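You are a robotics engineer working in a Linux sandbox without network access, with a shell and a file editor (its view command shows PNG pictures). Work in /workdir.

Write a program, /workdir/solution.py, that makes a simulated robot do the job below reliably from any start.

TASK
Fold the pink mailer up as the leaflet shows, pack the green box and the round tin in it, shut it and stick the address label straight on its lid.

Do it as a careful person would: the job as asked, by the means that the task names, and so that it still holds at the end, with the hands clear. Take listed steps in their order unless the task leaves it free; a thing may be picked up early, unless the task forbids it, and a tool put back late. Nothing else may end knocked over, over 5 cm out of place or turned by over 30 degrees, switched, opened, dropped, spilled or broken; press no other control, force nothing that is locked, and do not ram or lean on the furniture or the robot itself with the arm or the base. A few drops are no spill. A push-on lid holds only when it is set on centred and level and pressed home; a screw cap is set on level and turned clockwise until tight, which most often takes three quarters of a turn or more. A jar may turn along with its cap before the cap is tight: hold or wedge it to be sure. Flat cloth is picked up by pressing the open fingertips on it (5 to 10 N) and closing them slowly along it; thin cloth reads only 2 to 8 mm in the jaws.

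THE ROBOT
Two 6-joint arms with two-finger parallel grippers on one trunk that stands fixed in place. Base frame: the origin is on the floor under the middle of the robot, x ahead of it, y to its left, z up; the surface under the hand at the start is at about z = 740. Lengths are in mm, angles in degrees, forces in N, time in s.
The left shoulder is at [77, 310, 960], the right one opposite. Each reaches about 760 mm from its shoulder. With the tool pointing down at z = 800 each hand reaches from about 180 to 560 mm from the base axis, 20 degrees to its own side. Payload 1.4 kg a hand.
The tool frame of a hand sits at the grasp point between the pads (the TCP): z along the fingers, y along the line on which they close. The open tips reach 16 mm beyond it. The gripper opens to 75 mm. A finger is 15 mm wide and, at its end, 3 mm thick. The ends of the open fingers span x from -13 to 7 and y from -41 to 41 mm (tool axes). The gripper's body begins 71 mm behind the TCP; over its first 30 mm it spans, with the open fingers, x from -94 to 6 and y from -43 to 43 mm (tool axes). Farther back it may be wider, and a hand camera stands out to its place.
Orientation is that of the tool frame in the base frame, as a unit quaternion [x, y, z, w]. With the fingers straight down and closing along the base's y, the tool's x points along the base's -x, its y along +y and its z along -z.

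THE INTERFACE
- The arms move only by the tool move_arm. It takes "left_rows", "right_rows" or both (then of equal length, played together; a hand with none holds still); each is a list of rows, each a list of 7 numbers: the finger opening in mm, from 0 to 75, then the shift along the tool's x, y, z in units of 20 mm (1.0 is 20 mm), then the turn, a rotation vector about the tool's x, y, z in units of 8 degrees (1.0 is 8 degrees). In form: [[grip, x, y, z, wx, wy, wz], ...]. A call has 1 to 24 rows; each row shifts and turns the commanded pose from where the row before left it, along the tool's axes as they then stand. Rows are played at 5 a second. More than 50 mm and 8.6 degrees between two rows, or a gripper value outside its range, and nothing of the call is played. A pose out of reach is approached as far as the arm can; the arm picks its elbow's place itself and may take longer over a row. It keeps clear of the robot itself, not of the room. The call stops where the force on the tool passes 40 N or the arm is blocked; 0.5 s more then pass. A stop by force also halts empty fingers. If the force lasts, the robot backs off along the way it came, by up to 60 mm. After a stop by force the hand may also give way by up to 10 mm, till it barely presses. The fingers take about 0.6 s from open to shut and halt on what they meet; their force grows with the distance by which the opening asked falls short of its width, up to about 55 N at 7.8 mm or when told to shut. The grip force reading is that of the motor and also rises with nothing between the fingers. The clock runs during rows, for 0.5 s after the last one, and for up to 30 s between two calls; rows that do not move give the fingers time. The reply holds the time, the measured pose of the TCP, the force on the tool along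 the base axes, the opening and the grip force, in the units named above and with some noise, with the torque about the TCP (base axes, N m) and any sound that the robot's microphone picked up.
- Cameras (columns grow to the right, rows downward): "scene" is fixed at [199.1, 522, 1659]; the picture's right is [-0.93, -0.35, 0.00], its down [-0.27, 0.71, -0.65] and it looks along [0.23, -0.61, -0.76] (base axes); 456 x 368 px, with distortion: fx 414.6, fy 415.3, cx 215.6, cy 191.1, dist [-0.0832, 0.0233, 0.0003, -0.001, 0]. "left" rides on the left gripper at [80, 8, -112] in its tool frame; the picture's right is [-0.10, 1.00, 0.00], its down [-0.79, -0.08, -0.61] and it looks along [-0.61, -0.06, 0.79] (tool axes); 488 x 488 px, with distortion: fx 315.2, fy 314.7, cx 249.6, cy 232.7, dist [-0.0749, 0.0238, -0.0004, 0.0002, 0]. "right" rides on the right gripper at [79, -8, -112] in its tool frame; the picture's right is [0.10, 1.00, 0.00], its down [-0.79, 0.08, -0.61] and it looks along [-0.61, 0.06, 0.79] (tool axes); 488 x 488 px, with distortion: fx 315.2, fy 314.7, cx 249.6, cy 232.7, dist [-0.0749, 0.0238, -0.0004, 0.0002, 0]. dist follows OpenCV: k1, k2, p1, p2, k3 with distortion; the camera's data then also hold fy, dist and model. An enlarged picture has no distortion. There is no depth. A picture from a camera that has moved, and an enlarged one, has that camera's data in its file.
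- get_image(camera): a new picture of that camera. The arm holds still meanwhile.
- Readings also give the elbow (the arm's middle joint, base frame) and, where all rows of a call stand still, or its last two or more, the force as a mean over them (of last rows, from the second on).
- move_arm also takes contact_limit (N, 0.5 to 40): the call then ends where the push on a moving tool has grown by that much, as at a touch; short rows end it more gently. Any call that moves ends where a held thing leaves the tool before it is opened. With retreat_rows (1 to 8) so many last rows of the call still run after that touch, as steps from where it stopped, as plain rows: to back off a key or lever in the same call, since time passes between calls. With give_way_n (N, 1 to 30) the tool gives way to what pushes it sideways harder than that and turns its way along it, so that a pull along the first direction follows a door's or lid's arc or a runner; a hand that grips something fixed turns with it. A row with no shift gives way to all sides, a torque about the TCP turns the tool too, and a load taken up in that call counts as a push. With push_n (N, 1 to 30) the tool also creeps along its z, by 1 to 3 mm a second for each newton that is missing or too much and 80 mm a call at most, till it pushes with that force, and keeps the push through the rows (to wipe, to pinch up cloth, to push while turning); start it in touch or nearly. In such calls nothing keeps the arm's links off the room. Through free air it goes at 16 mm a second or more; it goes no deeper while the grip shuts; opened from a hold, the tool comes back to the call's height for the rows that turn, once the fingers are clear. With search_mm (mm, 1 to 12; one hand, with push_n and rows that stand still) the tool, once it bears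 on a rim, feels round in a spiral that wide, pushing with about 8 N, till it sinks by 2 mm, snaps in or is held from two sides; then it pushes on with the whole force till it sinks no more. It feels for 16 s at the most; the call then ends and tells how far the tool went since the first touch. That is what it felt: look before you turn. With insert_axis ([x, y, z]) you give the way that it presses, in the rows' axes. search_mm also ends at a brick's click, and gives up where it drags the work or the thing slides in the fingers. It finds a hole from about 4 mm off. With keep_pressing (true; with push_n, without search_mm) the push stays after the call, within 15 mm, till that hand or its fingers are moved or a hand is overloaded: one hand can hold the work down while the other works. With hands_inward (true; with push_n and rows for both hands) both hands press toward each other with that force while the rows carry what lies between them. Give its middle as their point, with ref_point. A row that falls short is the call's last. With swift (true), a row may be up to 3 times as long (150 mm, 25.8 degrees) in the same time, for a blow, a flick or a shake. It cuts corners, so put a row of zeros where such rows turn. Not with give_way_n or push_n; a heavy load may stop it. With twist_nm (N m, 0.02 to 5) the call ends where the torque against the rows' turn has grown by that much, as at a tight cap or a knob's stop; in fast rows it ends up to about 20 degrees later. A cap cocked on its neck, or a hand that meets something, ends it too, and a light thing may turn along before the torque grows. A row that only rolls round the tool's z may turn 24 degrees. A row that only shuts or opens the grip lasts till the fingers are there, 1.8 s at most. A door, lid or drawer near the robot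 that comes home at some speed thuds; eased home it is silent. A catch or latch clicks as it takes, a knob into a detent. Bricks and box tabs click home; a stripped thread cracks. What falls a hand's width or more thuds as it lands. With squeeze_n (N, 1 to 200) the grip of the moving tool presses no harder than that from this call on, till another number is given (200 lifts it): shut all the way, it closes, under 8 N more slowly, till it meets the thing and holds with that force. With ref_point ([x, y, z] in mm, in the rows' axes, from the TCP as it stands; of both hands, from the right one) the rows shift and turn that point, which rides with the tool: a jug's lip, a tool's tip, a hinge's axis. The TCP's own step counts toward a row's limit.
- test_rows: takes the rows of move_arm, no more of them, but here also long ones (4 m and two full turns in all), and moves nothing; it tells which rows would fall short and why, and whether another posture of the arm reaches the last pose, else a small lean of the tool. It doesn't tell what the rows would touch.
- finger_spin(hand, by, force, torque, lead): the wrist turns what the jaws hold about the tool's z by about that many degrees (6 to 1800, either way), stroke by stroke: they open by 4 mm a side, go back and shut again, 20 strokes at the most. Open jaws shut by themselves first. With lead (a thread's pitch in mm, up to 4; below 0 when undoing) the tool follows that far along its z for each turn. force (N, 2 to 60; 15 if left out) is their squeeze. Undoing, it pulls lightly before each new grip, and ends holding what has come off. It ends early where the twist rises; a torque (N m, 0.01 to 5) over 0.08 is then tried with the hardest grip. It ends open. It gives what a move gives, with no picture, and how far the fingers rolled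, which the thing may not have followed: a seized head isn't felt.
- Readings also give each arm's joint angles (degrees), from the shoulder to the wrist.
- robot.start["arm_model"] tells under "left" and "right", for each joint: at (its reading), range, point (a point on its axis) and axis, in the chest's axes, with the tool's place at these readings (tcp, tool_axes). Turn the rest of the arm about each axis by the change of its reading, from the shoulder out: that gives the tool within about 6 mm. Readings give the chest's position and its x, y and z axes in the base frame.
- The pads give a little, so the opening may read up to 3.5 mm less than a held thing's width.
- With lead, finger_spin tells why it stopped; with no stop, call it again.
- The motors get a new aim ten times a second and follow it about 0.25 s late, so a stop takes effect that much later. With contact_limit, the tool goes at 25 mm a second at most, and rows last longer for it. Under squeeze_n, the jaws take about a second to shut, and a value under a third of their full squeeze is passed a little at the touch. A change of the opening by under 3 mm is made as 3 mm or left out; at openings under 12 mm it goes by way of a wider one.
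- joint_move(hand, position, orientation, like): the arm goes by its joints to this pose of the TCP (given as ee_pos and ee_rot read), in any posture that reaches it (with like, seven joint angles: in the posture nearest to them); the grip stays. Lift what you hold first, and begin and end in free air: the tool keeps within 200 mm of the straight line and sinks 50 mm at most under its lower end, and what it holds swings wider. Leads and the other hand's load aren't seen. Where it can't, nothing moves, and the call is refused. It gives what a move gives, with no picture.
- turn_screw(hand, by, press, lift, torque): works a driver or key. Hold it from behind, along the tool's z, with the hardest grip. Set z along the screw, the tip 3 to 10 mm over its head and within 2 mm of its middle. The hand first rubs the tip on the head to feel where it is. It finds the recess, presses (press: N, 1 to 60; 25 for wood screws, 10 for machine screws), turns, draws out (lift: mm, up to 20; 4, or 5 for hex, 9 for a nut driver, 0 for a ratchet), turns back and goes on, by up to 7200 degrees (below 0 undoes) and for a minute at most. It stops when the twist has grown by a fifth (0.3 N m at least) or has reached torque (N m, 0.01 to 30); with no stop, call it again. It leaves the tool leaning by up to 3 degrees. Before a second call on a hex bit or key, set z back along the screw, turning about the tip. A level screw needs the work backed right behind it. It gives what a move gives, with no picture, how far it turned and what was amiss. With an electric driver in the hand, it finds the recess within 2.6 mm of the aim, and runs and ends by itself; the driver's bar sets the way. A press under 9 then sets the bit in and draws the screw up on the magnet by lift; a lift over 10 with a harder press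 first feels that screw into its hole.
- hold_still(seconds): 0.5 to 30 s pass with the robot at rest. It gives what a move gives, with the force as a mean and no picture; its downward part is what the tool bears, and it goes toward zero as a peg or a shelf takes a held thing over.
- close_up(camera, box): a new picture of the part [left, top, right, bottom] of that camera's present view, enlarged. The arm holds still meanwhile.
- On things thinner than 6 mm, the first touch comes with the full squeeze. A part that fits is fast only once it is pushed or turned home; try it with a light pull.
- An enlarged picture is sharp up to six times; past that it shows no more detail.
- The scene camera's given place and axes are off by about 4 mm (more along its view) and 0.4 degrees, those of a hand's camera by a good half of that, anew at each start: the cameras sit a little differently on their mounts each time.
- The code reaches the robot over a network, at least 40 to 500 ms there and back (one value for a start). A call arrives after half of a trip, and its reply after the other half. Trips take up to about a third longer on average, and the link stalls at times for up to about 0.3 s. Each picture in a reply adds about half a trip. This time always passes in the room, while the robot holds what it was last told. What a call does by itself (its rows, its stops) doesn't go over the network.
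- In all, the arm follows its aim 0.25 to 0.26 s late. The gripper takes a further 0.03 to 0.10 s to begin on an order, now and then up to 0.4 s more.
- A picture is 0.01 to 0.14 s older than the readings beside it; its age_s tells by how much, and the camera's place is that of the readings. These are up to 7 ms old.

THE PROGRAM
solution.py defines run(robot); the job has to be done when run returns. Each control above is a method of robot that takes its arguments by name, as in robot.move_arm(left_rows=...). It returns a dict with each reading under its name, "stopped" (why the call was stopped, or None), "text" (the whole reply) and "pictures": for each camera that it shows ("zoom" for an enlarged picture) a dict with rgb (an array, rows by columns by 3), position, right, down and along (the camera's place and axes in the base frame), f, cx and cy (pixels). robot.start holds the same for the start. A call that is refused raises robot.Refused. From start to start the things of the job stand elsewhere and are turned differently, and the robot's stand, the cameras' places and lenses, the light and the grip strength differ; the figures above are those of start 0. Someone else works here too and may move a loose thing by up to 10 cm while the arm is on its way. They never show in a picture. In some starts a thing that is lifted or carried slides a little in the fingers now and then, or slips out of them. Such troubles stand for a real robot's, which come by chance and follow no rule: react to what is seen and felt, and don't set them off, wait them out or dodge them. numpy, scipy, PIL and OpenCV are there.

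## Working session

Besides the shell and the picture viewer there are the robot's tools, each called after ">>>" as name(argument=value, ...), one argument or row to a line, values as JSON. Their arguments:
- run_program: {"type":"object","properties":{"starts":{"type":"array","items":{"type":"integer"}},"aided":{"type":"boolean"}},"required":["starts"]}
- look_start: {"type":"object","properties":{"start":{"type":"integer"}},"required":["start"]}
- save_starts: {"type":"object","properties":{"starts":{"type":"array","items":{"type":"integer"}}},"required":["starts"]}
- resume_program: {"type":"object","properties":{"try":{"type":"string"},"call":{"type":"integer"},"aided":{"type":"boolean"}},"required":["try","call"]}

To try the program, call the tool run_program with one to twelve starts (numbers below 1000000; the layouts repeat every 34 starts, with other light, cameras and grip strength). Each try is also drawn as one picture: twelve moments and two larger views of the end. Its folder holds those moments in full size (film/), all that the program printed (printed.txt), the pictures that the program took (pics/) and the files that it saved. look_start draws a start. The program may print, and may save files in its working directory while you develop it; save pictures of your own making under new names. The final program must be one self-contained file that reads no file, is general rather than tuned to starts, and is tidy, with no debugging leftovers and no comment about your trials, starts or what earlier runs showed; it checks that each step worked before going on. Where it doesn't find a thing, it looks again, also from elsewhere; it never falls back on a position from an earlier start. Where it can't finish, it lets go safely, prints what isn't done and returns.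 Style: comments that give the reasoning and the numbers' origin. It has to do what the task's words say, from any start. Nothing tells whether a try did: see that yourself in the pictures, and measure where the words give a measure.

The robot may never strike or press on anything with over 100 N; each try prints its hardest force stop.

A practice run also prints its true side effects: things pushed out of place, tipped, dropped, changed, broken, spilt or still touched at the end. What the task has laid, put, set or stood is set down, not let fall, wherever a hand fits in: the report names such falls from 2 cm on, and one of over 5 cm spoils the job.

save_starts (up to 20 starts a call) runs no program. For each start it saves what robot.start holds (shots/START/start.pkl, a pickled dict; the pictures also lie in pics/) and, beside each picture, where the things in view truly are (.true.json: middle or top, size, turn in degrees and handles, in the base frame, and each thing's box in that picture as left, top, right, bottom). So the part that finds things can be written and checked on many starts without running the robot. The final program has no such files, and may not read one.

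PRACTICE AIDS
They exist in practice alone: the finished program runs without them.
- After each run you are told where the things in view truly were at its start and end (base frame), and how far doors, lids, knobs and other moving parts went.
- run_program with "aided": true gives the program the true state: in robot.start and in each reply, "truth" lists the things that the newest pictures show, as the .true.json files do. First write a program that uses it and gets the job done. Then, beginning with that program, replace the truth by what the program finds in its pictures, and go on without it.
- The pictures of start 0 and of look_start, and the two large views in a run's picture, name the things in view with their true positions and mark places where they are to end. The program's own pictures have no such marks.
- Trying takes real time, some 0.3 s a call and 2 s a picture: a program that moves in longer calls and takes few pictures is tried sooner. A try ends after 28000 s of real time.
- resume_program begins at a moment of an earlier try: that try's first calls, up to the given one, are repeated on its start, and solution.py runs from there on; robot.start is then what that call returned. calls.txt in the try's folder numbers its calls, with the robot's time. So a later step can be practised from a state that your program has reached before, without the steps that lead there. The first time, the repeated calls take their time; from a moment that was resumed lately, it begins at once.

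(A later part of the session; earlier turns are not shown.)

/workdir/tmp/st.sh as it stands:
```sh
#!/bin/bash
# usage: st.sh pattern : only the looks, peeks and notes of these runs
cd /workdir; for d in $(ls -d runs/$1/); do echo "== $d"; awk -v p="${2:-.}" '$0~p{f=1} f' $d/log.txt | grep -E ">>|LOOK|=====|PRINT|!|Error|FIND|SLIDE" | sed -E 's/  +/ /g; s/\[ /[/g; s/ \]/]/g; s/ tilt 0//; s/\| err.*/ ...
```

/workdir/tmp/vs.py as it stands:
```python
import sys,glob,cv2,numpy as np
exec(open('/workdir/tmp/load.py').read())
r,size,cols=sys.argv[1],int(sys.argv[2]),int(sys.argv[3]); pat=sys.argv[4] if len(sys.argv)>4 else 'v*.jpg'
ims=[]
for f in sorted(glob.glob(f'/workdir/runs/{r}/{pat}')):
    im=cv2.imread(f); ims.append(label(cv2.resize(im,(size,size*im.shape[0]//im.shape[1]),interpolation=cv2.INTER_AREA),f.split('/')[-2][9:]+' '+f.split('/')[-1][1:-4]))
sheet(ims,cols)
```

>>> run_program(
  starts=[141,150,145,153,162,164,167,137],
  aided=true,
)

```text
start 141: the program ran to its end; ended at 138 s after 103 calls; force stops 0; side effects: none; picture: runs/096_start141/film.png
truly, at the start (base frame, mm): pink mailer middle [338.0, -79.0, 741.0], turned -88.0 degrees; green box middle [502.0, 187.0, 749.0], turned -137.0 degrees; pink mailer inside top [342.0, -79.0, 743.0], turned -88.0 degrees; round tin middle [325.0, 218.0, 748.0], turned -100.0 degrees; address label middle [443.0, -295.0, 815.0], turned -103.0 degrees; pink mailer left inner wall middle [331.0, 102.0, 741.0], turned to 0.0 degrees (shut 90.0, open 0.0); pink mailer left wall top middle [332.0, 70.0, 741.0], turned to 0.0 degrees (shut 90.0, open 0.0); pink mailer front wall middle [255.0, -82.0, 741.0], turned to 0.0 degrees (shut 90.0, open 0.0); pink mailer right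 outer wall middle [342.0, -197.0, 741.0], turned to -0.0 degrees (shut 90.0, open 0.0); pink mailer right front ear middle [260.0, -191.0, 741.0], turned to -0.0 degrees (shut 90.0, open 0.0); pink mailer left outer wall middle [333.0, 38.0, 741.0], turned to -0.0 degrees (shut 90.0, open 0.0); pink mailer right wall top middle [343.0, -229.0, 741.0], turned to 0.0 degrees (shut 90.0, open 0.0); pink mailer back wall middle [421.0, -76.0, 741.0], turned to -0.0 degrees (shut 90.0, open 0.0); pink mailer left front ear middle [252.0, 26.0, 741.0], turned to -0.0 degrees (shut 90.0, open 0.0); pink mailer right back ear middle [423.0, -185.0, 741.0], turned to 0.0 degrees (shut 90.0, open 0.0); pink mailer right inner wall middle [344.0, -261.0, 741.0], turned to 0.0 degrees (shut 90.0, open 0.0)
truly, at the end (base frame, mm): pink mailer middle [301.0, -89.0, 742.0], turned -97.0 degrees; green box middle [502.0, 187.0, 749.0], turned -137.0 degrees; pink mailer inside top [305.0, -90.0, 743.0], turned -97.0 degrees; round tin middle [325.0, 218.0, 748.0], turned -100.0 degrees; address label middle [443.0, -295.0, 815.0], turned -103.0 degrees; pink mailer right inner wall middle [279.0, -270.0, 743.0], turned to 1.1 degrees (shut 90.0, open 0.0); pink mailer right wall top middle [283.0, -238.0, 742.0], turned to 1.0 degrees (shut 90.0, open 0.0); pink mailer right outer wall middle [287.0, -206.0, 742.0], turned to 0.1 degrees (shut 90.0, open 0.0); pink mailer right front ear middle [207.0, -187.0, 743.0], turned to 1.2 degrees (shut 90.0, open 0.0); pink mailer right back ear middle [365.0, -207.0, 756.0], turned to -0.5 degrees (shut 90.0, open 0.0); pink mailer right lid wing middle [433.0, -205.0, 805.0], turned to 0.1 degrees (shut 90.0, open 0.0); label feeder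 middle [485.0, -305.0, 777.0], turned -103.0 degrees; pink mailer left front ear middle [234.0, 28.0, 742.0], turned to -0.0 degrees (shut 90.0, open 0.0); pink mailer left outer wall middle [316.0, 27.0, 742.0], turned to -0.1 degrees (shut 90.0, open 0.0); pink mailer left wall top middle [320.0, 59.0, 741.0], turned to 0.1 degrees (shut 90.0, open 0.0); pink mailer left inner wall middle [323.0, 91.0, 742.0], turned to 0.1 degrees (shut 90.0, open 0.0)
truly, parts that move: pink mailer left inner wall turns from 90 (shut) to 0 (open) degrees: 0 at the start, 0 to 0.1 on the way, 0.1 at the end; pink mailer left wall top turns from 90 (shut) to 0 (open) degrees: 0 at the start, 0 to 0.1 on the way, 0.1 at the end; pink mailer front wall turns from 90 (shut) to 0 (open) degrees: 0 at the start, 0 to 1.2 on the way, 1.2 at the end; pink mailer right outer wall turns from 90 (shut) to 0 (open) degrees: -0 at the start, -6.5 to 9.9 on the way, 0.1 at the end; pink mailer right front ear turns from 90 (shut) to 0 (open) degrees: -0 at the start, -0 to 5.1 on the way, 1.2 at the end; pink mailer left outer wall turns from 90 (shut) to 0 (open) degrees: -0 at the start, -0.4 to -0 on the way, -0.1 at the end; pink mailer right wall top turns from 90 (shut) to 0 (open) degrees: 0 at the start, 0 to 2.2 on the way, 1 at the end; pink mailer back wall turns from 90 (shut) to 0 (open) degrees: -0 at the start, -0 to 73.6 on the way, 31.9 at the end
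raising the back wall: out of reach, approached as far as the arm can: row 3 (row 3: the arm would meet the robot's body; short by 6.0 mm and 1.0 degrees)
FAILED raising the back wall

start 150: the program ran to its end; ended at 138 s after 116 calls; force stops 0; side effects: none; picture: runs/096_start150/film.png
truly, at the start (base frame, mm): pink mailer middle [321.0, -39.0, 741.0], turned -86.0 degrees; green box middle [362.0, 203.0, 749.0], turned -12.0 degrees; pink mailer inside top [325.0, -39.0, 743.0], turned -86.0 degrees; round tin middle [467.0, 218.0, 748.0], turned 32.0 degrees; address label middle [453.0, -302.0, 815.0], turned -99.0 degrees; pink mailer right outer wall middle [330.0, -156.0, 741.0], turned to -0.0 degrees (shut 90.0, open 0.0); pink mailer right front ear middle [248.0, -154.0, 741.0], turned to -0.0 degrees (shut 90.0, open 0.0); pink mailer right wall top middle [332.0, -189.0, 741.0], turned to 0.0 degrees (shut 90.0, open 0.0); pink mailer right inner wall middle [335.0, -220.0, 741.0], turned to 0.0 degrees (shut 90.0, open 0.0); pink mailer left front ear middle [231.0, 63.0, 741.0], turned to -0.0 degrees (shut 90.0, open 0.0); pink mailer left wall top middle [309.0, 110.0, 741.0], turned to 0.0 degrees (shut 90.0, open 0.0); pink mailer left outer wall middle [312.0, 78.0, 741.0], turned to -0.0 degrees (shut 90.0, open 0.0); pink mailer left inner wall middle [307.0, 142.0, 741.0], turned to 0.0 degrees (shut 90.0, open 0.0); pink mailer right back ear middle [410.0, -141.0, 741.0], turned to 0.0 degrees (shut 90.0, open 0.0); pink mailer front wall middle [238.0, -46.0, 741.0], turned to 0.0 degrees (shut 90.0, open 0.0); pink mailer back wall middle [404.0, -33.0, 741.0], turned to -0.0 degrees (shut 90.0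, open 0.0)
truly, at the end (base frame, mm): pink mailer middle [318.0, -38.0, 742.0], turned -87.0 degrees; green box middle [362.0, 203.0, 749.0], turned -12.0 degrees; pink mailer inside top [322.0, -38.0, 743.0], turned -87.0 degrees; round tin middle [467.0, 218.0, 748.0], turned 32.0 degrees; address label middle [453.0, -302.0, 815.0], turned -99.0 degrees; pink mailer right inner wall middle [329.0, -219.0, 742.0], turned to 0.1 degrees (shut 90.0, open 0.0); pink mailer right wall top middle [327.0, -187.0, 742.0], turned to 0.4 degrees (shut 90.0, open 0.0); pink mailer right front ear middle [243.0, -151.0, 742.0], turned to 0.4 degrees (shut 90.0, open 0.0); pink mailer right outer wall middle [325.0, -155.0, 742.0], turned to -0.0 degrees (shut 90.0, open 0.0); pink mailer left front ear middle [230.0, 66.0, 742.0], turned to -0.0 degrees (shut 90.0, open 0.0); pink mailer left outer wall middle [311.0, 80.0, 742.0], turned to -0.0 degrees (shut 90.0, open 0.0); pink mailer left wall top middle [309.0, 112.0, 742.0], turned to 0.0 degrees (shut 90.0, open 0.0); pink mailer left inner wall middle [308.0, 144.0, 742.0], turned to 0.0 degrees (shut 90.0, open 0.0); label feeder middle [496.0, -309.0, 777.0], turned -99.0 degrees; pink mailer right back ear middle [406.0, -141.0, 742.0], turned to 0.3 degrees (shut 90.0, open 0.0); pink mailer front wall middle [236.0, -43.0, 742.0], turned to 0.2 degrees (shut 90.0, open 0.0)
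truly, parts that move: pink mailer right outer wall turns from 90 (shut) to 0 (open) degrees: -0 at the start, -0 to 0.3 on the way, -0 at the end; pink mailer right front ear turns from 90 (shut) to 0 (open) degrees: -0 at the start, -0 to 0.4 on the way, 0.4 at the end; pink mailer right wall top turns from 90 (shut) to 0 (open) degrees: 0 at the start, 0 to 0.4 on the way, 0.4 at the end; pink mailer right inner wall turns from 90 (shut) to 0 (open) degrees: 0 at the start, 0 to 0.1 on the way, 0.1 at the end; pink mailer left front ear turns from 90 (shut) to 0 (open) degrees: -0 at the start, -0 to -0 on the way, -0 at the end; pink mailer left wall top turns from 90 (shut) to 0 (open) degrees: 0 at the start, 0 to 0 on the way, 0 at the end; pink mailer left outer wall turns from 90 (shut) to 0 (open) degrees: -0 at the start, -0 to -0 on the way, -0 at the end; pink mailer left inner wall turns from 90 (shut) to 0 (open) degrees: 0 at the start, 0 to 0 on the way, 0 at the end
raising the back wall: the blank's edge slips out of the jaws
FAILED raising the back wall

start 145: the program ran to its end; ended at 96 s after 78 calls; force stops 0; side effects: none; picture: runs/096_start145/film.png
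truly, at the start (base frame, mm): pink mailer middle [269.0, 58.0, 741.0], turned -79.0 degrees; green box middle [514.0, 303.0, 749.0], turned -47.0 degrees; pink mailer inside top [273.0, 58.0, 743.0], turned -79.0 degrees; round tin middle [415.0, 272.0, 748.0], turned 115.0 degrees; address label middle [431.0, -188.0, 815.0], turned -107.0 degrees; pink mailer right outer wall middle [292.0, -58.0, 741.0], turned to -0.0 degrees (shut 90.0, open 0.0); pink mailer right wall top middle [298.0, -89.0, 741.0], turned to 0.0 degrees (shut 90.0, open 0.0); pink mailer right front ear middle [210.0, -65.0, 741.0], turned to -0.0 degrees (shut 90.0, open 0.0); pink mailer right inner wall middle [304.0, -121.0, 741.0], turned to 0.0 degrees (shut 90.0, open 0.0); pink mailer left back ear middle [328.0, 180.0, 741.0], turned to 0.0 degrees (shut 90.0, open 0.0); pink mailer right back ear middle [370.0, -33.0, 741.0], turned to 0.0 degrees (shut 90.0, open 0.0); pink mailer left inner wall middle [234.0, 236.0, 741.0], turned to 0.0 degrees (shut 90.0, open 0.0); pink mailer left lid wing middle [412.0, 186.0, 741.0], turned to 0.0 degrees (shut 90.0, open 0.0); pink mailer left wall top middle [240.0, 205.0, 741.0], turned to 0.0 degrees (shut 90.0, open 0.0); pink mailer front wall middle [188.0, 42.0, 741.0], turned to 0.0 degrees (shut 90.0, open 0.0); pink mailer left outer wall middle [246.0, 173.0, 741.0], turned to -0.0 degrees (shut 90.0, open 0.0)
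truly, at the end (base frame, mm): pink mailer middle [300.0, 77.0, 742.0], turned -82.0 degrees; green box middle [514.0, 303.0, 749.0], turned -47.0 degrees; pink mailer inside top [304.0, 77.0, 743.0], turned -82.0 degrees; round tin middle [415.0, 272.0, 748.0], turned 115.0 degrees; address label middle [431.0, -188.0, 815.0], turned -107.0 degrees; pink mailer left front ear middle [203.0, 172.0, 742.0], turned to 0.0 degrees (shut 90.0, open 0.0); pink mailer left outer wall middle [282.0, 193.0, 742.0], turned to 0.0 degrees (shut 90.0, open 0.0); pink mailer left wall top middle [278.0, 225.0, 742.0], turned to -0.0 degrees (shut 90.0, open 0.0); pink mailer left inner wall middle [273.0, 256.0, 742.0], turned to -0.0 degrees (shut 90.0, open 0.0); pink mailer left back ear middle [365.0, 196.0, 742.0], turned to 0.1 degrees (shut 90.0, open 0.0); pink mailer front wall middle [218.0, 65.0, 742.0], turned to 0.1 degrees (shut 90.0, open 0.0); label feeder middle [472.0, -201.0, 777.0], turned -107.0 degrees; pink mailer back wall middle [382.0, 89.0, 742.0], turned to 0.0 degrees (shut 90.0, open 0.0); pink mailer left lid wing middle [449.0, 198.0, 742.0], turned to 0.0 degrees (shut 90.0, open 0.0); pink mailer right inner wall middle [326.0, -103.0, 742.0], turned to 0.0 degrees (shut 90.0, open 0.0); pink mailer right front ear middle [235.0, -43.0, 742.0], turned to -0.0 degrees (shut 90.0, open 0.0)
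truly, parts that move: pink mailer right outer wall turns from 90 (shut) to 0 (open) degrees: -0 at the start, -0 to 0.2 on the way, 0 at the end; pink mailer right wall top turns from 90 (shut) to 0 (open) degrees: 0 at the start, 0 to 0 on the way, 0 at the end; pink mailer right front ear turns from 90 (shut) to 0 (open) degrees: -0 at the start, -0 to -0 on the way, -0 at the end; pink mailer right inner wall turns from 90 (shut) to 0 (open) degrees: 0 at the start, 0 to 0 on the way, 0 at the end; pink mailer left back ear turns from 90 (shut) to 0 (open) degrees: 0 at the start, 0 to 0.1 on the way, 0.1 at the end; pink mailer right back ear turns from 90 (shut) to 0 (open) degrees: 0 at the start, 0 to 0.4 on the way, 0.4 at the end; pink mailer left inner wall turns from 90 (shut) to 0 (open) degrees: 0 at the start, 0 to 0 on the way, -0 at the end; pink mailer left lid wing turns from 90 (shut) to 0 (open) degrees: 0 at the start, 0 to 0 on the way, 0 at the end
raising the back wall: the right hand has no free way to [500. -32. 828.]
FAILED raising the back wall

start 153: the program ran to its end; ended at 186 s after 116 calls; force stops 0; side effects: none; picture: runs/096_start153/film.png
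truly, at the start (base frame, mm): pink mailer middle [341.0, 26.0, 741.0], turned -110.0 degrees; green box middle [685.0, 156.0, 749.0], turned 10.0 degrees; pink mailer inside top [345.0, 25.0, 743.0], turned -110.0 degrees; round tin middle [513.0, 249.0, 748.0], turned -44.0 degrees; address label middle [522.0, -232.0, 815.0], turned -89.0 degrees; pink mailer right outer wall middle [301.0, -84.0, 741.0], turned to -0.0 degrees (shut 90.0, open 0.0); pink mailer right wall top middle [290.0, -115.0, 741.0], turned to 0.0 degrees (shut 90.0, open 0.0); pink mailer right back ear middle [381.0, -104.0, 741.0], turned to 0.0 degrees (shut 90.0, open 0.0); pink mailer right inner wall middle [279.0, -145.0, 741.0], turned to 0.0 degrees (shut 90.0, open 0.0); pink mailer right front ear middle [227.0, -48.0, 741.0], turned to -0.0 degrees (shut 90.0, open 0.0); pink mailer back wall middle [419.0, -2.0, 741.0], turned to -0.0 degrees (shut 90.0, open 0.0); pink mailer right lid wing middle [463.0, -123.0, 741.0], turned to 0.0 degrees (shut 90.0, open 0.0); pink mailer left front ear middle [302.0, 156.0, 741.0], turned to -0.0 degrees (shut 90.0, open 0.0); pink mailer front wall middle [264.0, 54.0, 741.0], turned to 0.0 degrees (shut 90.0, open 0.0); pink mailer left outer wall middle [381.0, 136.0, 741.0], turned to -0.0 degrees (shut 90.0, open 0.0); pink mailer left wall top middle [393.0, 167.0, 741.0], turned to 0.0 degrees (shut 90.0, open 0.0)
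truly, at the end (base frame, mm): pink mailer middle [350.0, 3.0, 742.0], turned -98.0 degrees; green box middle [685.0, 156.0, 749.0], turned 10.0 degrees; pink mailer inside top [354.0, 3.0, 743.0], turned -98.0 degrees; round tin middle [513.0, 249.0, 748.0], turned -44.0 degrees; address label middle [522.0, -232.0, 815.0], turned -89.0 degrees; pink mailer right inner wall middle [324.0, -177.0, 742.0], turned to 0.5 degrees (shut 90.0, open 0.0); pink mailer right wall top middle [329.0, -145.0, 742.0], turned to -0.5 degrees (shut 90.0, open 0.0); pink mailer right outer wall middle [334.0, -113.0, 742.0], turned to -0.1 degrees (shut 90.0, open 0.0); pink mailer right front ear middle [254.0, -93.0, 742.0], turned to 1.4 degrees (shut 90.0, open 0.0); pink mailer right lid wing middle [435.0, -108.0, 841.0], turned to 1.1 degrees (shut 90.0, open 0.0); pink mailer right back ear middle [405.0, -114.0, 764.0], turned to -1.4 degrees (shut 90.0, open 0.0); pink mailer left lid wing middle [461.0, 86.0, 841.0], turned to 6.4 degrees (shut 90.0, open 0.0); pink mailer front wall middle [268.0, 15.0, 742.0], turned to 0.5 degrees (shut 90.0, open 0.0); pink mailer lid middle [449.0, -11.0, 840.0], turned to 22.4 degrees (shut 90.0, open 0.0); pink mailer tuck flap middle [467.0, -13.0, 915.0], turned to -1.4 degrees (shut 90.0, open 0.0); pink mailer back wall middle [421.0, -7.0, 765.0], turned to 54.4 degrees (shut 90.0, open 0.0)
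truly, parts that move: pink mailer right outer wall turns from 90 (shut) to 0 (open) degrees: -0 at the start, -1.1 to 8.3 on the way, -0.1 at the end; pink mailer right wall top turns from 90 (shut) to 0 (open) degrees: 0 at the start, -0.5 to 1.3 on the way, -0.5 at the end; pink mailer right back ear turns from 90 (shut) to 0 (open) degrees: 0 at the start, -1.5 to 14.1 on the way, -1.4 at the end; pink mailer right inner wall turns from 90 (shut) to 0 (open) degrees: 0 at the start, 0 to 1.4 on the way, 0.5 at the end; pink mailer right front ear turns from 90 (shut) to 0 (open) degrees: -0 at the start, -0 to 7.6 on the way, 1.4 at the end; pink mailer back wall turns from 90 (shut) to 0 (open) degrees: -0 at the start, -0 to 81.8 on the way, 54.4 at the end; pink mailer right lid wing turns from 90 (shut) to 0 (open) degrees: 0 at the start, 0 to 1.2 on the way, 1.1 at the end; pink mailer left front ear turns from 90 (shut) to 0 (open) degrees: -0 at the start, -0 to 0.2 on the way, 0.2 at the end
FAILED raising the back wall

start 162: the program ran to its end; ended at 377 s after 228 calls; force stops 0; side effects: mo mailer front is still touched; picture: runs/096_start162/film.png
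truly, at the start (base frame, mm): pink mailer middle [415.0, 54.0, 741.0], turned -52.0 degrees; green box middle [658.0, 353.0, 749.0], turned 125.0 degrees; pink mailer inside top [418.0, 56.0, 743.0], turned -52.0 degrees; round tin middle [374.0, 332.0, 748.0], turned 124.0 degrees; address label middle [570.0, -231.0, 815.0], turned -69.0 degrees; pink mailer front wall middle [350.0, 3.0, 741.0], turned to 0.0 degrees (shut 90.0, open 0.0); pink mailer right front ear middle [417.0, -82.0, 741.0], turned to -0.0 degrees (shut 90.0, open 0.0); pink mailer left inner wall middle [304.0, 197.0, 741.0], turned to 0.0 degrees (shut 90.0, open 0.0); pink mailer right outer wall middle [487.0, -39.0, 741.0], turned to -0.0 degrees (shut 90.0, open 0.0); pink mailer left wall top middle [323.0, 172.0, 741.0], turned to 0.0 degrees (shut 90.0, open 0.0); pink mailer left front ear middle [284.0, 90.0, 741.0], turned to -0.0 degrees (shut 90.0, open 0.0); pink mailer right wall top middle [507.0, -65.0, 741.0], turned to 0.0 degrees (shut 90.0, open 0.0); pink mailer left outer wall middle [343.0, 147.0, 741.0], turned to -0.0 degrees (shut 90.0, open 0.0); pink mailer left back ear middle [413.0, 190.0, 741.0], turned to 0.0 degrees (shut 90.0, open 0.0); pink mailer right inner wall middle [526.0, -90.0, 741.0], turned to 0.0 degrees (shut 90.0, open 0.0); pink mailer left lid wing middle [485.0, 232.0, 741.0], turned to 0.0 degrees (shut 90.0, open 0.0)
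truly, at the end (base frame, mm): pink mailer middle [390.0, 59.0, 742.0], turned -89.0 degrees; green box middle [658.0, 353.0, 749.0], turned 125.0 degrees; pink mailer inside top [394.0, 59.0, 743.0], turned -89.0 degrees; round tin middle [374.0, 332.0, 748.0], turned 124.0 degrees; address label middle [570.0, -231.0, 815.0], turned -69.0 degrees; pink mailer left front ear middle [358.0, 143.0, 770.0], turned to 90.1 degrees (shut 90.0, open 0.0); pink mailer front wall middle [335.0, 58.0, 770.0], turned to 88.1 degrees (shut 90.0, open 0.0); pink mailer left outer wall middle [389.0, 176.0, 742.0], turned to 0.6 degrees (shut 90.0, open 0.0); pink mailer left back ear middle [431.0, 148.0, 776.0], turned to 80.3 degrees (shut 90.0, open 0.0); pink mailer left wall top middle [388.0, 209.0, 742.0], turned to -0.0 degrees (shut 90.0, open 0.0); pink mailer back wall middle [455.0, 60.0, 769.0], turned to 69.0 degrees (shut 90.0, open 0.0); pink mailer right front ear middle [360.0, -26.0, 770.0], turned to 92.0 degrees (shut 90.0, open 0.0); pink mailer left inner wall middle [388.0, 240.0, 742.0], turned to -0.0 degrees (shut 90.0, open 0.0); pink mailer left lid wing middle [465.0, 146.0, 852.0], turned to 65.0 degrees (shut 90.0, open 0.0); pink mailer right back ear middle [433.0, -27.0, 776.0], turned to 87.3 degrees (shut 90.0, open 0.0); pink mailer lid middle [484.0, 60.0, 845.0], turned to -0.6 degrees (shut 90.0, open 0.0)
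truly, parts that move: pink mailer front wall turns from 90 (shut) to 0 (open) degrees: 0 at the start, 0 to 134 on the way, 88.1 at the end; pink mailer right front ear turns from 90 (shut) to 0 (open) degrees: -0 at the start, -0.1 to 156.3 on the way, 92 at the end; pink mailer left inner wall turns from 90 (shut) to 0 (open) degrees: 0 at the start, 0 to 0 on the way, -0 at the end; pink mailer right outer wall turns from 90 (shut) to 0 (open) degrees: -0 at the start, -10.2 to 90.1 on the way, 42.6 at the end; pink mailer left wall top turns from 90 (shut) to 0 (open) degrees: 0 at the start, 0 to 0 on the way, -0 at the end; pink mailer left front ear turns from 90 (shut) to 0 (open) degrees: -0 at the start, -12.7 to 153.3 on the way, 90.1 at the end; pink mailer right wall top turns from 90 (shut) to 0 (open) degrees: 0 at the start, -0.8 to 22.3 on the way, 22.3 at the end; pink mailer left outer wall turns from 90 (shut) to 0 (open) degrees: -0 at the start, -0.5 to 1 on the way, 0.6 at the end
FAILED bending the right flap

start 164: the program ran to its end; ended at 155 s after 116 calls; force stops 0; side effects: none; picture: runs/096_start164/film.png
truly, at the start (base frame, mm): pink mailer middle [358.0, -22.0, 741.0], turned -59.0 degrees; green box middle [560.0, 219.0, 749.0], turned 161.0 degrees; pink mailer inside top [362.0, -20.0, 743.0], turned -59.0 degrees; round tin middle [510.0, 322.0, 748.0], turned -63.0 degrees; address label middle [539.0, -182.0, 815.0], turned -86.0 degrees; green lead middle [285.0, 528.0, 743.0]; blue lead middle [365.0, 528.0, 743.0]; pink mailer right front ear middle [344.0, -157.0, 741.0], turned to -0.0 degrees (shut 90.0, open 0.0); pink mailer front wall middle [287.0, -64.0, 741.0], turned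 to 0.0 degrees (shut 90.0, open 0.0); green plug middle [305.0, 661.0, 747.0], turned -9.0 degrees; pink mailer right outer wall middle [419.0, -122.0, 741.0], turned to -0.0 degrees (shut 90.0, open 0.0); blue plug middle [345.0, 651.0, 747.0], turned -174.0 degrees; green plug middle [265.0, 661.0, 747.0], turned -12.0 degrees; blue plug middle [385.0, 651.0, 747.0], turned -150.0 degrees; pink mailer right wall top middle [435.0, -150.0, 741.0], turned to 0.0 degrees (shut 90.0, open 0.0); stylus stand middle [480.0, 560.0, 797.0], turned -90.0 degrees
truly, at the end (base frame, mm): pink mailer middle [357.0, -22.0, 742.0], turned -59.0 degrees; green box middle [560.0, 219.0, 749.0], turned 161.0 degrees; pink mailer inside top [360.0, -20.0, 743.0], turned -59.0 degrees; round tin middle [510.0, 322.0, 748.0], turned -63.0 degrees; address label middle [539.0, -182.0, 815.0], turned -86.0 degrees; pink mailer right inner wall middle [449.0, -178.0, 742.0], turned to 0.0 degrees (shut 90.0, open 0.0); pink mailer right front ear middle [342.0, -157.0, 742.0], turned to 0.3 degrees (shut 90.0, open 0.0); pink mailer right wall top middle [433.0, -151.0, 742.0], turned to 0.1 degrees (shut 90.0, open 0.0); pink mailer right outer wall middle [416.0, -123.0, 742.0], turned to -0.0 degrees (shut 90.0, open 0.0); pink mailer left wall top middle [281.0, 107.0, 742.0], turned to -0.0 degrees (shut 90.0, open 0.0); pink mailer left outer wall middle [297.0, 79.0, 742.0], turned to 0.0 degrees (shut 90.0, open 0.0); pink mailer left inner wall middle [264.0, 134.0, 742.0], turned to -0.0 degrees (shut 90.0, open 0.0); label feeder middle [582.0, -179.0, 777.0], turned -86.0 degrees; pink mailer left back ear middle [372.0, 113.0, 742.0], turned to 0.0 degrees (shut 90.0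, open 0.0); pink mailer right back ear middle [482.0, -74.0, 742.0], turned to 0.2 degrees (shut 90.0, open 0.0); pink mailer left front ear middle [231.0, 30.0, 742.0], turned to -0.0 degrees (shut 90.0, open 0.0)
truly, parts that move: pink mailer right front ear turns from 90 (shut) to 0 (open) degrees: -0 at the start, -0 to 0.3 on the way, 0.3 at the end; pink mailer front wall turns from 90 (shut) to 0 (open) degrees: 0 at the start, 0 to 0 on the way, 0 at the end; pink mailer right outer wall turns from 90 (shut) to 0 (open) degrees: -0 at the start, -0 to 0.3 on the way, -0 at the end; pink mailer right wall top turns from 90 (shut) to 0 (open) degrees: 0 at the start, 0 to 0.1 on the way, 0.1 at the end; pink mailer left inner wall turns from 90 (shut) to 0 (open) degrees: 0 at the start, 0 to 0 on the way, -0 at the end; pink mailer left wall top turns from 90 (shut) to 0 (open) degrees: 0 at the start, 0 to 0 on the way, -0 at the end; pink mailer left back ear turns from 90 (shut) to 0 (open) degrees: 0 at the start, 0 to 0 on the way, 0 at the end; pink mailer left outer wall turns from 90 (shut) to 0 (open) degrees: -0 at the start, -0 to -0 on the way, 0 at the end
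raising the back wall: the blank's edge slips out of the jaws
FAILED raising the back wall

start 167: the program ran to its end; ended at 159 s after 116 calls; force stops 0; side effects: none; picture: runs/096_start167/film.png
truly, at the start (base frame, mm): pink mailer middle [222.0, 97.0, 741.0], turned -88.0 degrees; green box middle [359.0, 336.0, 749.0], turned 109.0 degrees; pink mailer inside top [226.0, 97.0, 743.0], turned -88.0 degrees; round tin middle [505.0, 323.0, 748.0], turned -96.0 degrees; address label middle [429.0, -215.0, 815.0], turned -70.0 degrees; pink mailer right outer wall middle [226.0, -20.0, 741.0], turned to -0.0 degrees (shut 90.0, open 0.0); pink mailer right back ear middle [307.0, -8.0, 741.0], turned to 0.0 degrees (shut 90.0, open 0.0); pink mailer right wall top middle [227.0, -52.0, 741.0], turned to 0.0 degrees (shut 90.0, open 0.0); earth block middle [380.0, 458.0, 760.0], turned -90.0 degrees; pink mailer right inner wall middle [228.0, -84.0, 741.0], turned to 0.0 degrees (shut 90.0, open 0.0); pink mailer right front ear middle [144.0, -14.0, 741.0], turned to -0.0 degrees (shut 90.0, open 0.0); pink mailer right lid wing middle [390.0, 5.0, 741.0], turned to 0.0 degrees (shut 90.0, open 0.0); pink mailer back wall middle [305.0, 100.0, 741.0], turned to -0.0 degrees (shut 90.0, open 0.0); stylus stand middle [380.0, 560.0, 797.0], turned -90.0 degrees; blue lead middle [265.0, 528.0, 743.0]; pink mailer left inner wall middle [215.0, 279.0, 741.0], turned to 0.0 degrees (shut 90.0, open 0.0)
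truly, at the end (base frame, mm): pink mailer middle [219.0, 100.0, 741.0], turned -89.0 degrees; green box middle [359.0, 336.0, 749.0], turned 109.0 degrees; pink mailer inside top [223.0, 100.0, 743.0], turned -89.0 degrees; round tin middle [505.0, 323.0, 748.0], turned -96.0 degrees; address label middle [429.0, -215.0, 815.0], turned -70.0 degrees; pink mailer right inner wall middle [223.0, -81.0, 742.0], turned to 0.0 degrees (shut 90.0, open 0.0); pink mailer right wall top middle [222.0, -50.0, 742.0], turned to 0.1 degrees (shut 90.0, open 0.0); pink mailer right outer wall middle [222.0, -17.0, 742.0], turned to 0.0 degrees (shut 90.0, open 0.0); pink mailer right front ear middle [140.0, -10.0, 742.0], turned to 0.4 degrees (shut 90.0, open 0.0); pink mailer left wall top middle [216.0, 250.0, 742.0], turned to -0.0 degrees (shut 90.0, open 0.0); pink mailer left outer wall middle [217.0, 218.0, 742.0], turned to 0.0 degrees (shut 90.0, open 0.0); pink mailer left inner wall middle [215.0, 282.0, 742.0], turned to -0.0 degrees (shut 90.0, open 0.0); pink mailer right back ear middle [303.0, -7.0, 742.0], turned to 0.9 degrees (shut 90.0, open 0.0); pink mailer left front ear middle [135.0, 207.0, 742.0], turned to -0.0 degrees (shut 90.0, open 0.0); pink mailer left back ear middle [298.0, 210.0, 742.0], turned to 0.0 degrees (shut 90.0, open 0.0); pink mailer front wall middle [136.0, 98.0, 742.0], turned to 0.3 degrees (shut 90.0, open 0.0)
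truly, parts that move: pink mailer right outer wall turns from 90 (shut) to 0 (open) degrees: -0 at the start, -0 to 0.4 on the way, 0 at the end; pink mailer right back ear turns from 90 (shut) to 0 (open) degrees: 0 at the start, 0 to 0.9 on the way, 0.9 at the end; pink mailer right wall top turns from 90 (shut) to 0 (open) degrees: 0 at the start, 0 to 0.1 on the way, 0.1 at the end; pink mailer right inner wall turns from 90 (shut) to 0 (open) degrees: 0 at the start, 0 to 0.1 on the way, 0 at the end; pink mailer right front ear turns from 90 (shut) to 0 (open) degrees: -0 at the start, -0 to 0.4 on the way, 0.4 at the end; pink mailer right lid wing turns from 90 (shut) to 0 (open) degrees: 0 at the start, 0 to 0.2 on the way, 0.2 at the end; pink mailer back wall turns from 90 (shut) to 0 (open) degrees: -0 at the start, -0 to 0.2 on the way, 0.1 at the end; pink mailer left inner wall turns from 90 (shut) to 0 (open) degrees: 0 at the start, 0 to 0 on the way, -0 at the end
raising the back wall: the blank's edge slips out of the jaws
FAILED raising the back wall

start 137: the program ran to its end; ended at 155 s after 116 calls; force stops 0; side effects: none; picture: runs/096_start137/film.png
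truly, at the start (base frame, mm): pink mailer middle [381.0, -84.0, 741.0], turned -74.0 degrees; green box middle [426.0, 186.0, 749.0], turned -1.0 degrees; pink mailer inside top [384.0, -83.0, 743.0], turned -74.0 degrees; round tin middle [552.0, 274.0, 748.0], turned -162.0 degrees; address label middle [527.0, -247.0, 815.0], turned -91.0 degrees; pink mailer left inner wall middle [329.0, 90.0, 741.0], turned to 0.0 degrees (shut 90.0, open 0.0); pink mailer right front ear middle [333.0, -211.0, 741.0], turned to -0.0 degrees (shut 90.0, open 0.0); pink mailer right outer wall middle [414.0, -197.0, 741.0], turned to -0.0 degrees (shut 90.0, open 0.0); pink mailer left wall top middle [338.0, 60.0, 741.0], turned to 0.0 degrees (shut 90.0, open 0.0); pink mailer front wall middle [301.0, -107.0, 741.0], turned to 0.0 degrees (shut 90.0, open 0.0); pink mailer right wall top middle [423.0, -228.0, 741.0], turned to 0.0 degrees (shut 90.0, open 0.0); pink mailer left outer wall middle [347.0, 29.0, 741.0], turned to -0.0 degrees (shut 90.0, open 0.0); pink mailer right inner wall middle [432.0, -258.0, 741.0], turned to 0.0 degrees (shut 90.0, open 0.0); pink mailer left front ear middle [271.0, -3.0, 741.0], turned to -0.0 degrees (shut 90.0, open 0.0); pink mailer right back ear middle [490.0, -165.0, 741.0], turned to 0.0 degrees (shut 90.0, open 0.0); pink mailer left back ear middle [428.0, 43.0, 741.0], turned to 0.0 degrees (shut 90.0, open 0.0)
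truly, at the end (base frame, mm): pink mailer middle [378.0, -84.0, 742.0], turned -75.0 degrees; green box middle [426.0, 186.0, 749.0], turned -1.0 degrees; pink mailer inside top [382.0, -83.0, 743.0], turned -75.0 degrees; round tin middle [552.0, 274.0, 748.0], turned -162.0 degrees; address label middle [527.0, -247.0, 815.0], turned -91.0 degrees; pink mailer right inner wall middle [425.0, -260.0, 742.0], turned to 0.0 degrees (shut 90.0, open 0.0); pink mailer right wall top middle [417.0, -229.0, 742.0], turned to 0.2 degrees (shut 90.0, open 0.0); pink mailer right front ear middle [327.0, -211.0, 742.0], turned to 0.3 degrees (shut 90.0, open 0.0); pink mailer right outer wall middle [408.0, -198.0, 742.0], turned to 0.0 degrees (shut 90.0, open 0.0); pink mailer right back ear middle [485.0, -168.0, 742.0], turned to 0.3 degrees (shut 90.0, open 0.0); label feeder middle [570.0, -248.0, 777.0], turned -91.0 degrees; pink mailer left wall top middle [338.0, 60.0, 742.0], turned to -0.0 degrees (shut 90.0, open 0.0); pink mailer left outer wall middle [347.0, 29.0, 742.0], turned to 0.0 degrees (shut 90.0, open 0.0); pink mailer left inner wall middle [330.0, 91.0, 742.0], turned to -0.0 degrees (shut 90.0, open 0.0); pink mailer front wall middle [298.0, -106.0, 742.0], turned to 0.2 degrees (shut 90.0, open 0.0); pink mailer left front ear middle [270.0, -1.0, 742.0], turned to -0.0 degrees (shut 90.0, open 0.0)
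truly, parts that move: pink mailer left inner wall turns from 90 (shut) to 0 (open) degrees: 0 at the start, 0 to 0 on the way, -0 at the end; pink mailer right front ear turns from 90 (shut) to 0 (open) degrees: -0 at the start, -0 to 0.4 on the way, 0.3 at the end; pink mailer right outer wall turns from 90 (shut) to 0 (open) degrees: -0 at the start, -0 to 0.4 on the way, 0 at the end; pink mailer left wall top turns from 90 (shut) to 0 (open) degrees: 0 at the start, 0 to 0 on the way, -0 at the end; pink mailer front wall turns from 90 (shut) to 0 (open) degrees: 0 at the start, 0 to 0.2 on the way, 0.2 at the end; pink mailer right wall top turns from 90 (shut) to 0 (open) degrees: 0 at the start, 0 to 0.2 on the way, 0.2 at the end; pink mailer left outer wall turns from 90 (shut) to 0 (open) degrees: -0 at the start, -0 to -0 on the way, 0 at the end; pink mailer right inner wall turns from 90 (shut) to 0 (open) degrees: 0 at the start, 0 to 0 on the way, 0 at the end
raising the back wall: the blank's edge slips out of the jaws
FAILED raising the back wall
```

```bash
cd /workdir; W=130 tmp/st.sh '096*' '===== ck0'
```

```text
== runs/096_start137/
#57 71.8 ===== ck0 @56 raising the back wall
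#61 LOOK r true [376.2 -83.4 16.5] | moved [0. 0. 0.] 
#70 >> 
#75 LOOK r true [374.2 -83.4 16.5] | moved [-2. -0. 0.] 
#82 >> 
#87 LOOK r true [376.2 -83.4 16.5] | moved [2. 0. 0.] 
#94 >> 
#99 LOOK r true [374.2 -83.4 16.5] | moved [-2. -0. 0.] 
#106 >> 
#111 LOOK r true [373.2 -83.4 15.5] | moved [-1. -0. -1.] 
 PRINT raising the back wall: the blank's edge slips out of the jaws
#116 LOOK l true [373.2 -83.4 15.5] | moved [0. 0. 0.] 
===== FAILED raising the back wall
 PRINT FAILED raising the back wall
== runs/096_start141/
#57 69.2 ===== ck0 @56 raising the back wall
#61 LOOK r true [323.5 -71.9 2.8] | moved [0. 0. 0.] 
#70 >> B=11 Rbe=14
#72 >> tilt 10 B=5 lid=2 Lw=8 Rbe=9 Ro=10
#78 >> tilt 5 B=11 lid=2 Lw=14 Rfe=5 Rbe=4 Ro=5 Rt=1 Ri=1
 ! the right forearm leant on something, up to 5 N
#80 >> tilt 4 B=74 lid=5 tuck=-8 Lw=22 Rfe=4 Rbe=-4 Ro=4 Rt=1 Ri=1
 ! the right forearm leant on something, up to 9 N
 ! the right forearm leant on something, up to 4 N
#83 >> tilt 4 B=62 lid=14 tuck=-5 Lw=1 Rfe=4 Rbe=-2 Ro=4 Rt=1 Ri=1
#91 LOOK r true [334.5 -75.8 -14.2] tilt 9 B=54 lid=14 tuck=-5 Lw=4 Rfe=4 Ro=4 Rt=1 Ri=1 | moved [-15.5 -20.8 -5.2] 
 ! right hand out of reach, approached as far as the arm can: row 3 (row 3: the arm would meet the robot's body; short by 6.0 mm a
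 PRINT raising the back wall: out of reach, approached as far as the arm can: row 3 (row 3: the arm would meet the robot's body; s
 ! right hand out of reach, approached as far as the arm can: row 1 (row 1: the arm would meet the robot's body; short by 3.0 mm a
#103 LOOK l true [286.6 -82.4 -6.2] F=1 B=32 lid=7 tuck=-5 Lw=4 Rfe=1 Rt=1 Ri=1 | moved [-47.9 -6.6 8.] 
===== FAILED raising the back wall
 PRINT FAILED raising the back wall
== runs/096_start145/
#57 71.2 ===== ck0 @56 raising the back wall
#70 LOOK l true [305.8 77.2 7.9] | moved [-0.6 -2.1 -3.] 
#74 LOOK l true [305.8 77.2 7.9] | moved [0. 0. 0.] 
 ! travel: the right hand has no free way to [500. -32. 828.] margin 37 gaps [60.9 148.3 291.8 19.9 64.3] from [168. 66.5 397.6 2.
 PRINT raising the back wall: the right hand has no free way to [500. -32. 828.]
#78 LOOK l true [305.8 77.2 7.9] | moved [0. 0. 0.] 
===== FAILED raising the back wall
 PRINT FAILED raising the back wall
== runs/096_start150/
#57 63.9 ===== ck0 @56 raising the back wall
#61 LOOK r true [320. -43.2 4.] | moved [0. 0. 0.] 
#70 >> 
#75 LOOK r true [319. -43.2 4.] | moved [-1. 0. 0.] 
#82 >> 
#87 LOOK r true [319. -42.2 4.] | moved [0. 1. 0.] 
#94 >> 
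#99 LOOK r true [317. -42.2 4.] | moved [-2. 0. 0.] 
#106 >> 
#111 LOOK r true [317. -42.2 3.] | moved [0. 0. -1.] 
 PRINT raising the back wall: the blank's edge slips out of the jaws
#116 LOOK l true [317. -42.2 3.] | moved [0. 0. 0.] 
===== FAILED raising the back wall
 PRINT FAILED raising the back wall
== runs/096_start153/
#57 75.1 ===== ck0 @56 raising the back wall
#61 LOOK r true [344.6 25.5 -20.1] | moved [0. 0. 0.] 
#70 >> Rw=1
#75 LOOK r true [344.6 26.5 -20.1] Rw=1 | moved [0. 1. 0.] 
#82 >> B=10 Rbe=14 Rw=1
#84 >> tilt 8 B=5 lid=2 Lw=8 Rfe=8 Rbe=7 Ro=8 Rw=1
#90 >> tilt 4 B=10 lid=2 Lw=15 Rfe=4 Rbe=3 Ro=4 Rt=1 Ri=1 Rw=1
#92 >> B=82 lid=7 Lw=11 Rfe=1 Rbe=-2 Ro=1 Rt=1 Ri=1 Rw=1
#95 >> B=71 lid=8 tuck=-1 Lw=5 Rfe=1 Rbe=-2 Ro=1 Rt=1 Ri=1 Rw=1
#103 LOOK r true [363.5 1.4 -11.1] B=68 lid=8 tuck=-1 Lw=2 Rfe=1 Rbe=-1 Ro=1 Rt=1 Ri=1 Rw=1 | moved [-8.5 -6.6 -0.1] 
#109 >> B=68 lid=47 tuck=-1 Lw=1 Rfe=1 Rbe=-1 Rw=1
#116 LOOK l true [353.5 2.5 -8.1] B=54 lid=22 tuck=-1 Lw=6 Rfe=1 Rbe=-1 Rw=1 | moved [-10. 1. 3.] 
===== FAILED raising the back wall
 PRINT FAILED raising the back wall
== runs/096_start162/
#57 68.2 ===== ck0 @56 raising the back wall
#67 LOOK r true [370.5 7.9 32.4] | moved [11.2 8.1 -5.] 
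#77 LOOK r true [359.5 1. 31.4] | moved [6.4 -0.2 -1.] 
#81 LOOK r true [359.5 1. 31.4] | moved [0. 0. 0.] 
#90 >> B=12 Rbe=17
#92 >> tilt 9 B=5 lid=1 Lw=7 Rfe=8 Rbe=8 Ro=9
#98 >> tilt 5 B=9 lid=2 Lw=13 Rfe=5 Rbe=7 Ro=5 Rt=1 Ri=1
#100 >> tilt 3 B=68 lid=7 Lw=56 Rfe=3 Rbe=4 Ro=4 Rt=1 Ri=1
 ! the right forearm leant on something, up to 9 N
 ! the right forearm leant on something, up to 7 N
#103 >> tilt 4 B=59 lid=17 Lw=3 Rfe=4 Rbe=7 Ro=4 Rt=1 Ri=1
#111 LOOK r true [374.9 -55.1 4.4] tilt 12 B=50 lid=16 tuck=-1 Lfe=1 Lw=4 Rfe=4 Rbe=7 Ro=4 Rt=1 Ri=1 | moved [2.9 -47.1 -4.6] 
#117 >> B=50 lid=16 tuck=-1 Lfe=1 Lbe=-11 Lw=-2 Rfe=1 Rbe=-12 Ri=1
#124 LOOK l true [380.8 -66.2 3.4] F=1 B=81 lid=-2 tuck=-1 Lfe=1 Lbe=-1 Lw=8 Rfe=1 Rbe=-2 Rt=-1 Ri=1 | moved [5.9 -11.1 -1.] 
#124 183.7 ===== ck1 @121 raising the front wall
#131 >> tilt 2 F=1 B=72 tuck=-1 Lfe=1 Lbe=-1 Lw=5 Rfe=1 Rbe=-2 Rt=-1 Ri=1
#135 >> tilt 8 F=1 B=80 lid=-1 tuck=-1 Lfe=1 Lbe=-1 Lw=8 Rfe=1 Rbe=-2 Rt=-1 Ri=1
#140 >> F=16 B=78 lid=-1 tuck=-1 Lfe=1 Lbe=-1 Lo=1 Lw=8 Rfe=1 Rbe=-2 Rt=-1 Ri=1
#142 >> F=130 B=75 lid=-1 tuck=-1 Lfe=-2 Lbe=-1 Lw=8 Rbe=-1 Rt=-1 Ri=1
#145 >> F=134 B=75 lid=-1 tuck=-1 Lfe=-12 Lbe=-1 Lw=8 Rbe=-1 Rt=-1 Ri=1
#151 LOOK r true [411.1 -33.5 17.4] F=80 B=74 lid=-1 tuck=-1 Lfe=-1 Lbe=-1 Lw=8 Rbe=-1 Rt=-1 Ri=1 | moved [11.1 -5.5 1.4] 
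#151 241.0 ===== ck2 @148 folding the left ears in
#159 LOOK l true [410.1 -34.5 17.4] F=87 B=74 lid=-1 tuck=-1 Lfe=-1 Lbe=-1 Lw=8 Rbe=-1 Rt=-1 Ri=1 | moved [-1. -1. 0.] 
#168 LOOK l true [415. -42.5 15.4] F=88 B=67 tuck=-1 Lfe=-1 Lbe=80 Lw=8 Rbe=-1 Rt=-1 Ri=1 | moved [4.9 -8.1 -2.] 
#177 LOOK l true [414. -42.5 15.4] F=88 B=67 tuck=-1 Lfe=90 Lbe=80 Lw=8 Rbe=-1 Rt=-1 Ri=1 | moved [-1. 0. 0.] 
#177 289.7 ===== ck3 @174 folding the right ears in
#189 LOOK r true [393.7 21.7 7.4] F=88 B=68 tuck=-1 Lfe=90 Lbe=80 Lw=65 Rbe=-1 Rt=-1 Ri=1 | moved [-4.3 4.2 -0.6] 
#198 LOOK r true [393.7 22.7 8.4] F=88 B=68 tuck=-1 Lfe=90 Lbe=80 Lw=65 Rbe=87 Rt=-1 Ri=1 | moved [0. 1. 1.] 
#207 LOOK r true [394.7 23.7 8.4] F=88 B=68 tuck=-1 Lfe=90 Lbe=80 Lw=65 Rfe=92 Rbe=87 Rt=-1 Ri=1 | moved [1. 1. 0.] 
#207 346.0 ===== ck4 @204 bending the right flap
#215 LOOK r true [385. 58.8 0.4] F=88 B=68 tuck=-1 Lfe=90 Lbe=80 Lw=65 Rfe=92 Rbe=87 Rt=-1 Ri=1 | moved [-3. 3.8 0.] 
#228 LOOK r true [387. 57.8 0.4] F=88 B=69 tuck=-1 Lfe=90 Lbe=80 Lw=65 Rfe=92 Rbe=87 Rt=-1 Ri=1 | moved [2. -1. 0.] 
===== FAILED bending the right flap
 PRINT FAILED bending the right flap
== runs/096_start164/
#57 71.1 ===== ck0 @56 raising the back wall
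#61 LOOK r true [344.7 -14.8 32.] | moved [0. 0. 0.] 
#70 >> 
#75 LOOK r true [344.7 -14.8 32.] | moved [0. 0. 0.] 
#82 >> 
#87 LOOK r true [344.7 -13.8 32.] | moved [-0. 1. 0.] 
#94 >> 
#99 LOOK r true [343.7 -14.8 32.] | moved [-1. -1. 0.] 
#106 >> 
#111 LOOK r true [343.7 -14.8 32.] | moved [0. 0. 0.] 
 PRINT raising the back wall: the blank's edge slips out of the jaws
#116 LOOK l true [343.7 -14.8 32.] | moved [0. 0. 0.] 
===== FAILED raising the back wall
 PRINT FAILED raising the back wall
== runs/096_start167/
#57 74.7 ===== ck0 @56 raising the back wall
#61 LOOK r true [218.2 101.2 3.2] | moved [0. 0. 0.] 
#70 >> 
#75 LOOK r true [218.2 102.2 3.2] | moved [-0. 1. 0.] 
#82 >> 
#87 LOOK r true [217.2 103.2 3.2] | moved [-1. 1. 0.] 
#94 >> 
#99 LOOK r true [216.2 103.2 2.2] | moved [-1. -0. -1.] 
#106 >> Rbe=1
#111 LOOK r true [215.2 104.1 2.2] Rbe=1 | moved [-1. 1. 0.] 
 PRINT raising the back wall: the blank's edge slips out of the jaws
#116 LOOK l true [215.2 104.1 2.2] Rbe=1 | moved [0. 0. 0.] 
===== FAILED raising the back wall
 PRINT FAILED raising the back wall
```

```bash
cd /workdir; for n in 137 150 164 167 141 162; do echo == $n; grep -a "pinch_up R\(10\|6\|9\|11\) \|pinch_up R2 .* w \|>>" runs/096_start$n/log.txt | head -8 | sed -E 's/^(#[0-9]+) [0-9.]+ [a-z_]+\/[a-z_]+/\1/; s/  +/ /g; s/\[ /[/g; s/ \]/]/g' | grep -v ">>" | cut -c1-120; done
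```

```text
== 137
#67 R10 at [76.4 -92.4 -1.7] d [-1.2 0.4 0.5] r [-0.2 -0. -0.5] F [-4. 1. 23.1] 
#68 R2 at [75.3 -92.1 -1.9] d [-2.3 0.7 0.3] r [-0.3 0.2 -0.5] F [-0.3 -0.1 22.] w 68.5 
#69 R6 at [75.4 -90. 7.7] d [1.9 2.2 -2.] r [0.3 -0.9 -0.] F [1.4 0.4 18.9] w 57.0 
#79 R10 at [77.8 -92.9 -1.4] d [0.2 -0.1 0.8] r [-0. -0.6 -0.4] F [-0.8 0.9 21.5] 
#80 R2 at [81.2 -93.3 -1.] d [3.6 -0.5 1.2] r [-0.4 -1.3 -0.1] F [-3.9 0.7 21.1] w 67.3 
#81 R6 at [75.7 -91.5 7.5] d [2.2 0.8 -2.2] r [0.3 -0.7 -0.1] F [3.4 0.5 17.5] w 57.7 
== 150
#67 R10 at [77.6 -92.4 -1.2] d [-0. 0.4 1.] r [-0.5 -0.1 0.2] F [0.3 0.7 22.2] 
#68 R2 at [77.1 -92.3 -0.9] d [-0.5 0.5 1.3] r [-0.4 -0. 0.1] F [0.8 0.8 19.9] w 68.8 
#69 R6 at [77.5 -91.8 8.3] d [4. 0.4 -1.4] r [-0.4 -1. 0.2] F [1.5 1.3 15.6] w 58.1 
#79 R10 at [77.6 -93.3 -1.7] d [0. -0.5 0.5] r [-1.9 -1. 0.2] F [-8.3 -0.7 20.4] 
#80 R2 at [78.5 -93.8 -1.6] d [0.9 -1. 0.6] r [-1.6 -1.1 0.2] F [-2.8 0.5 19.7] w 67.6 
#81 R6 at [78.1 -91.6 8.] d [4.6 0.6 -1.7] r [-0.4 -1.5 0.3] F [4.2 1.2 14.9] w 57.8 
== 164
#67 R10 at [75.8 -92.1 -3.6] d [-1.8 0.7 -1.4] r [0.1 0.2 -0.3] F [-9.6 1.6 21.] 
#68 R2 at [76.4 -92.4 -4.] d [-1.2 0.4 -1.8] r [-0. 0.2 -0.3] F [-1.8 0.9 19.4] w 67.3 
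#69 R6 at [76.7 -91.1 6.2] d [3.2 1.2 -3.5] r [0.2 -0.5 0.] F [5.4 0.4 16.5] w 57.1 
#79 R10 at [76.3 -92.4 -3.] d [-1.3 0.4 -0.8] r [-0.1 0. -0.5] F [-1. 1.4 20.6] 
#80 R2 at [80. -92.3 -3.6] d [2.4 0.5 -1.4] r [-0.4 -0.7 -0.4] F [-2.5 -0.8 19.1] w 67.0 
#81 R6 at [76.3 -89.9 5.7] d [2.8 2.4 -4.] r [0.3 -0.8 -0.3] F [3.2 0.4 17.1] w 57.1 
== 167
#67 R10 at [79.6 -93.3 -1.4] d [2. -0.5 0.8] r [-0.5 -0.4 0.2] F [-1.3 0.5 22.2] 
#68 R2 at [79.1 -93.4 -1.4] d [1.5 -0.6 0.8] r [-0.5 -0.2 0.2] F [-0.3 0.5 22.2] w 68.2 
#69 R6 at [78.8 -92.1 7.5] d [5.3 0.1 -2.2] r [0.3 -0.4 -0.1] F [0.9 0.6 17.5] w 57.7 
#79 R10 at [77.6 -93.8 -1.8] d [-0. -1. 0.4] r [-1.2 -1.4 0.3] F [-3.6 1.2 21.7] 
#80 R2 at [78.6 -93.9 -1.8] d [1. -1.1 0.4] r [-1. -1.2 0.3] F [-2.5 -1.3 20.1] w 67.2 
#81 R6 at [77.6 -93.1 6.6] d [4.1 -0.9 -3.1] r [0.3 -1. 0.5] F [-0.7 -3.2 17.1] w 57.7 
== 141
#67 R10 at [75.8 -91.4 -2.8] d [-1.8 1.4 -0.6] r [0.1 0.1 -0.4] F [-2.5 -1.1 19.8] 
#68 R2 at [76.8 -92.4 -2.9] d [-0.8 0.4 -0.7] r [-0.2 0.2 -0.5] F [-0.3 -0.7 20.] w 68.5 
#69 R6 at [75.8 -91.6 6.1] d [2.3 0.6 -3.6] r [0.8 -0.3 0.1] F [1.4 0.7 14.3] w 60.3 
== 162
#87 R10 at [74.5 -90.7 -4.3] d [-3.1 2.1 -2.1] r [0.3 0.6 -0.8] F [1.3 2.1 20.7] 
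#88 R2 at [76.5 -91.2 -4.7] d [-1.1 1.6 -2.5] r [0.1 0.1 -0.8] F [2.1 1.4 19.2] w 69.3 
#89 R6 at [75.4 -90.1 5.5] d [1.9 2.2 -4.2] r [0.3 -0.9 -0.] F [4.7 0.5 16.2] w 58.6 
```

```bash
cd /workdir; python3 tmp/vs.py '095*' 480 2; ls runs/095*/
```

```text
calls.txt
film
film.png
log.txt
look0059.pkl
pics
printed.txt
solution.py
v065closed.jpg
v090closed.jpg
```

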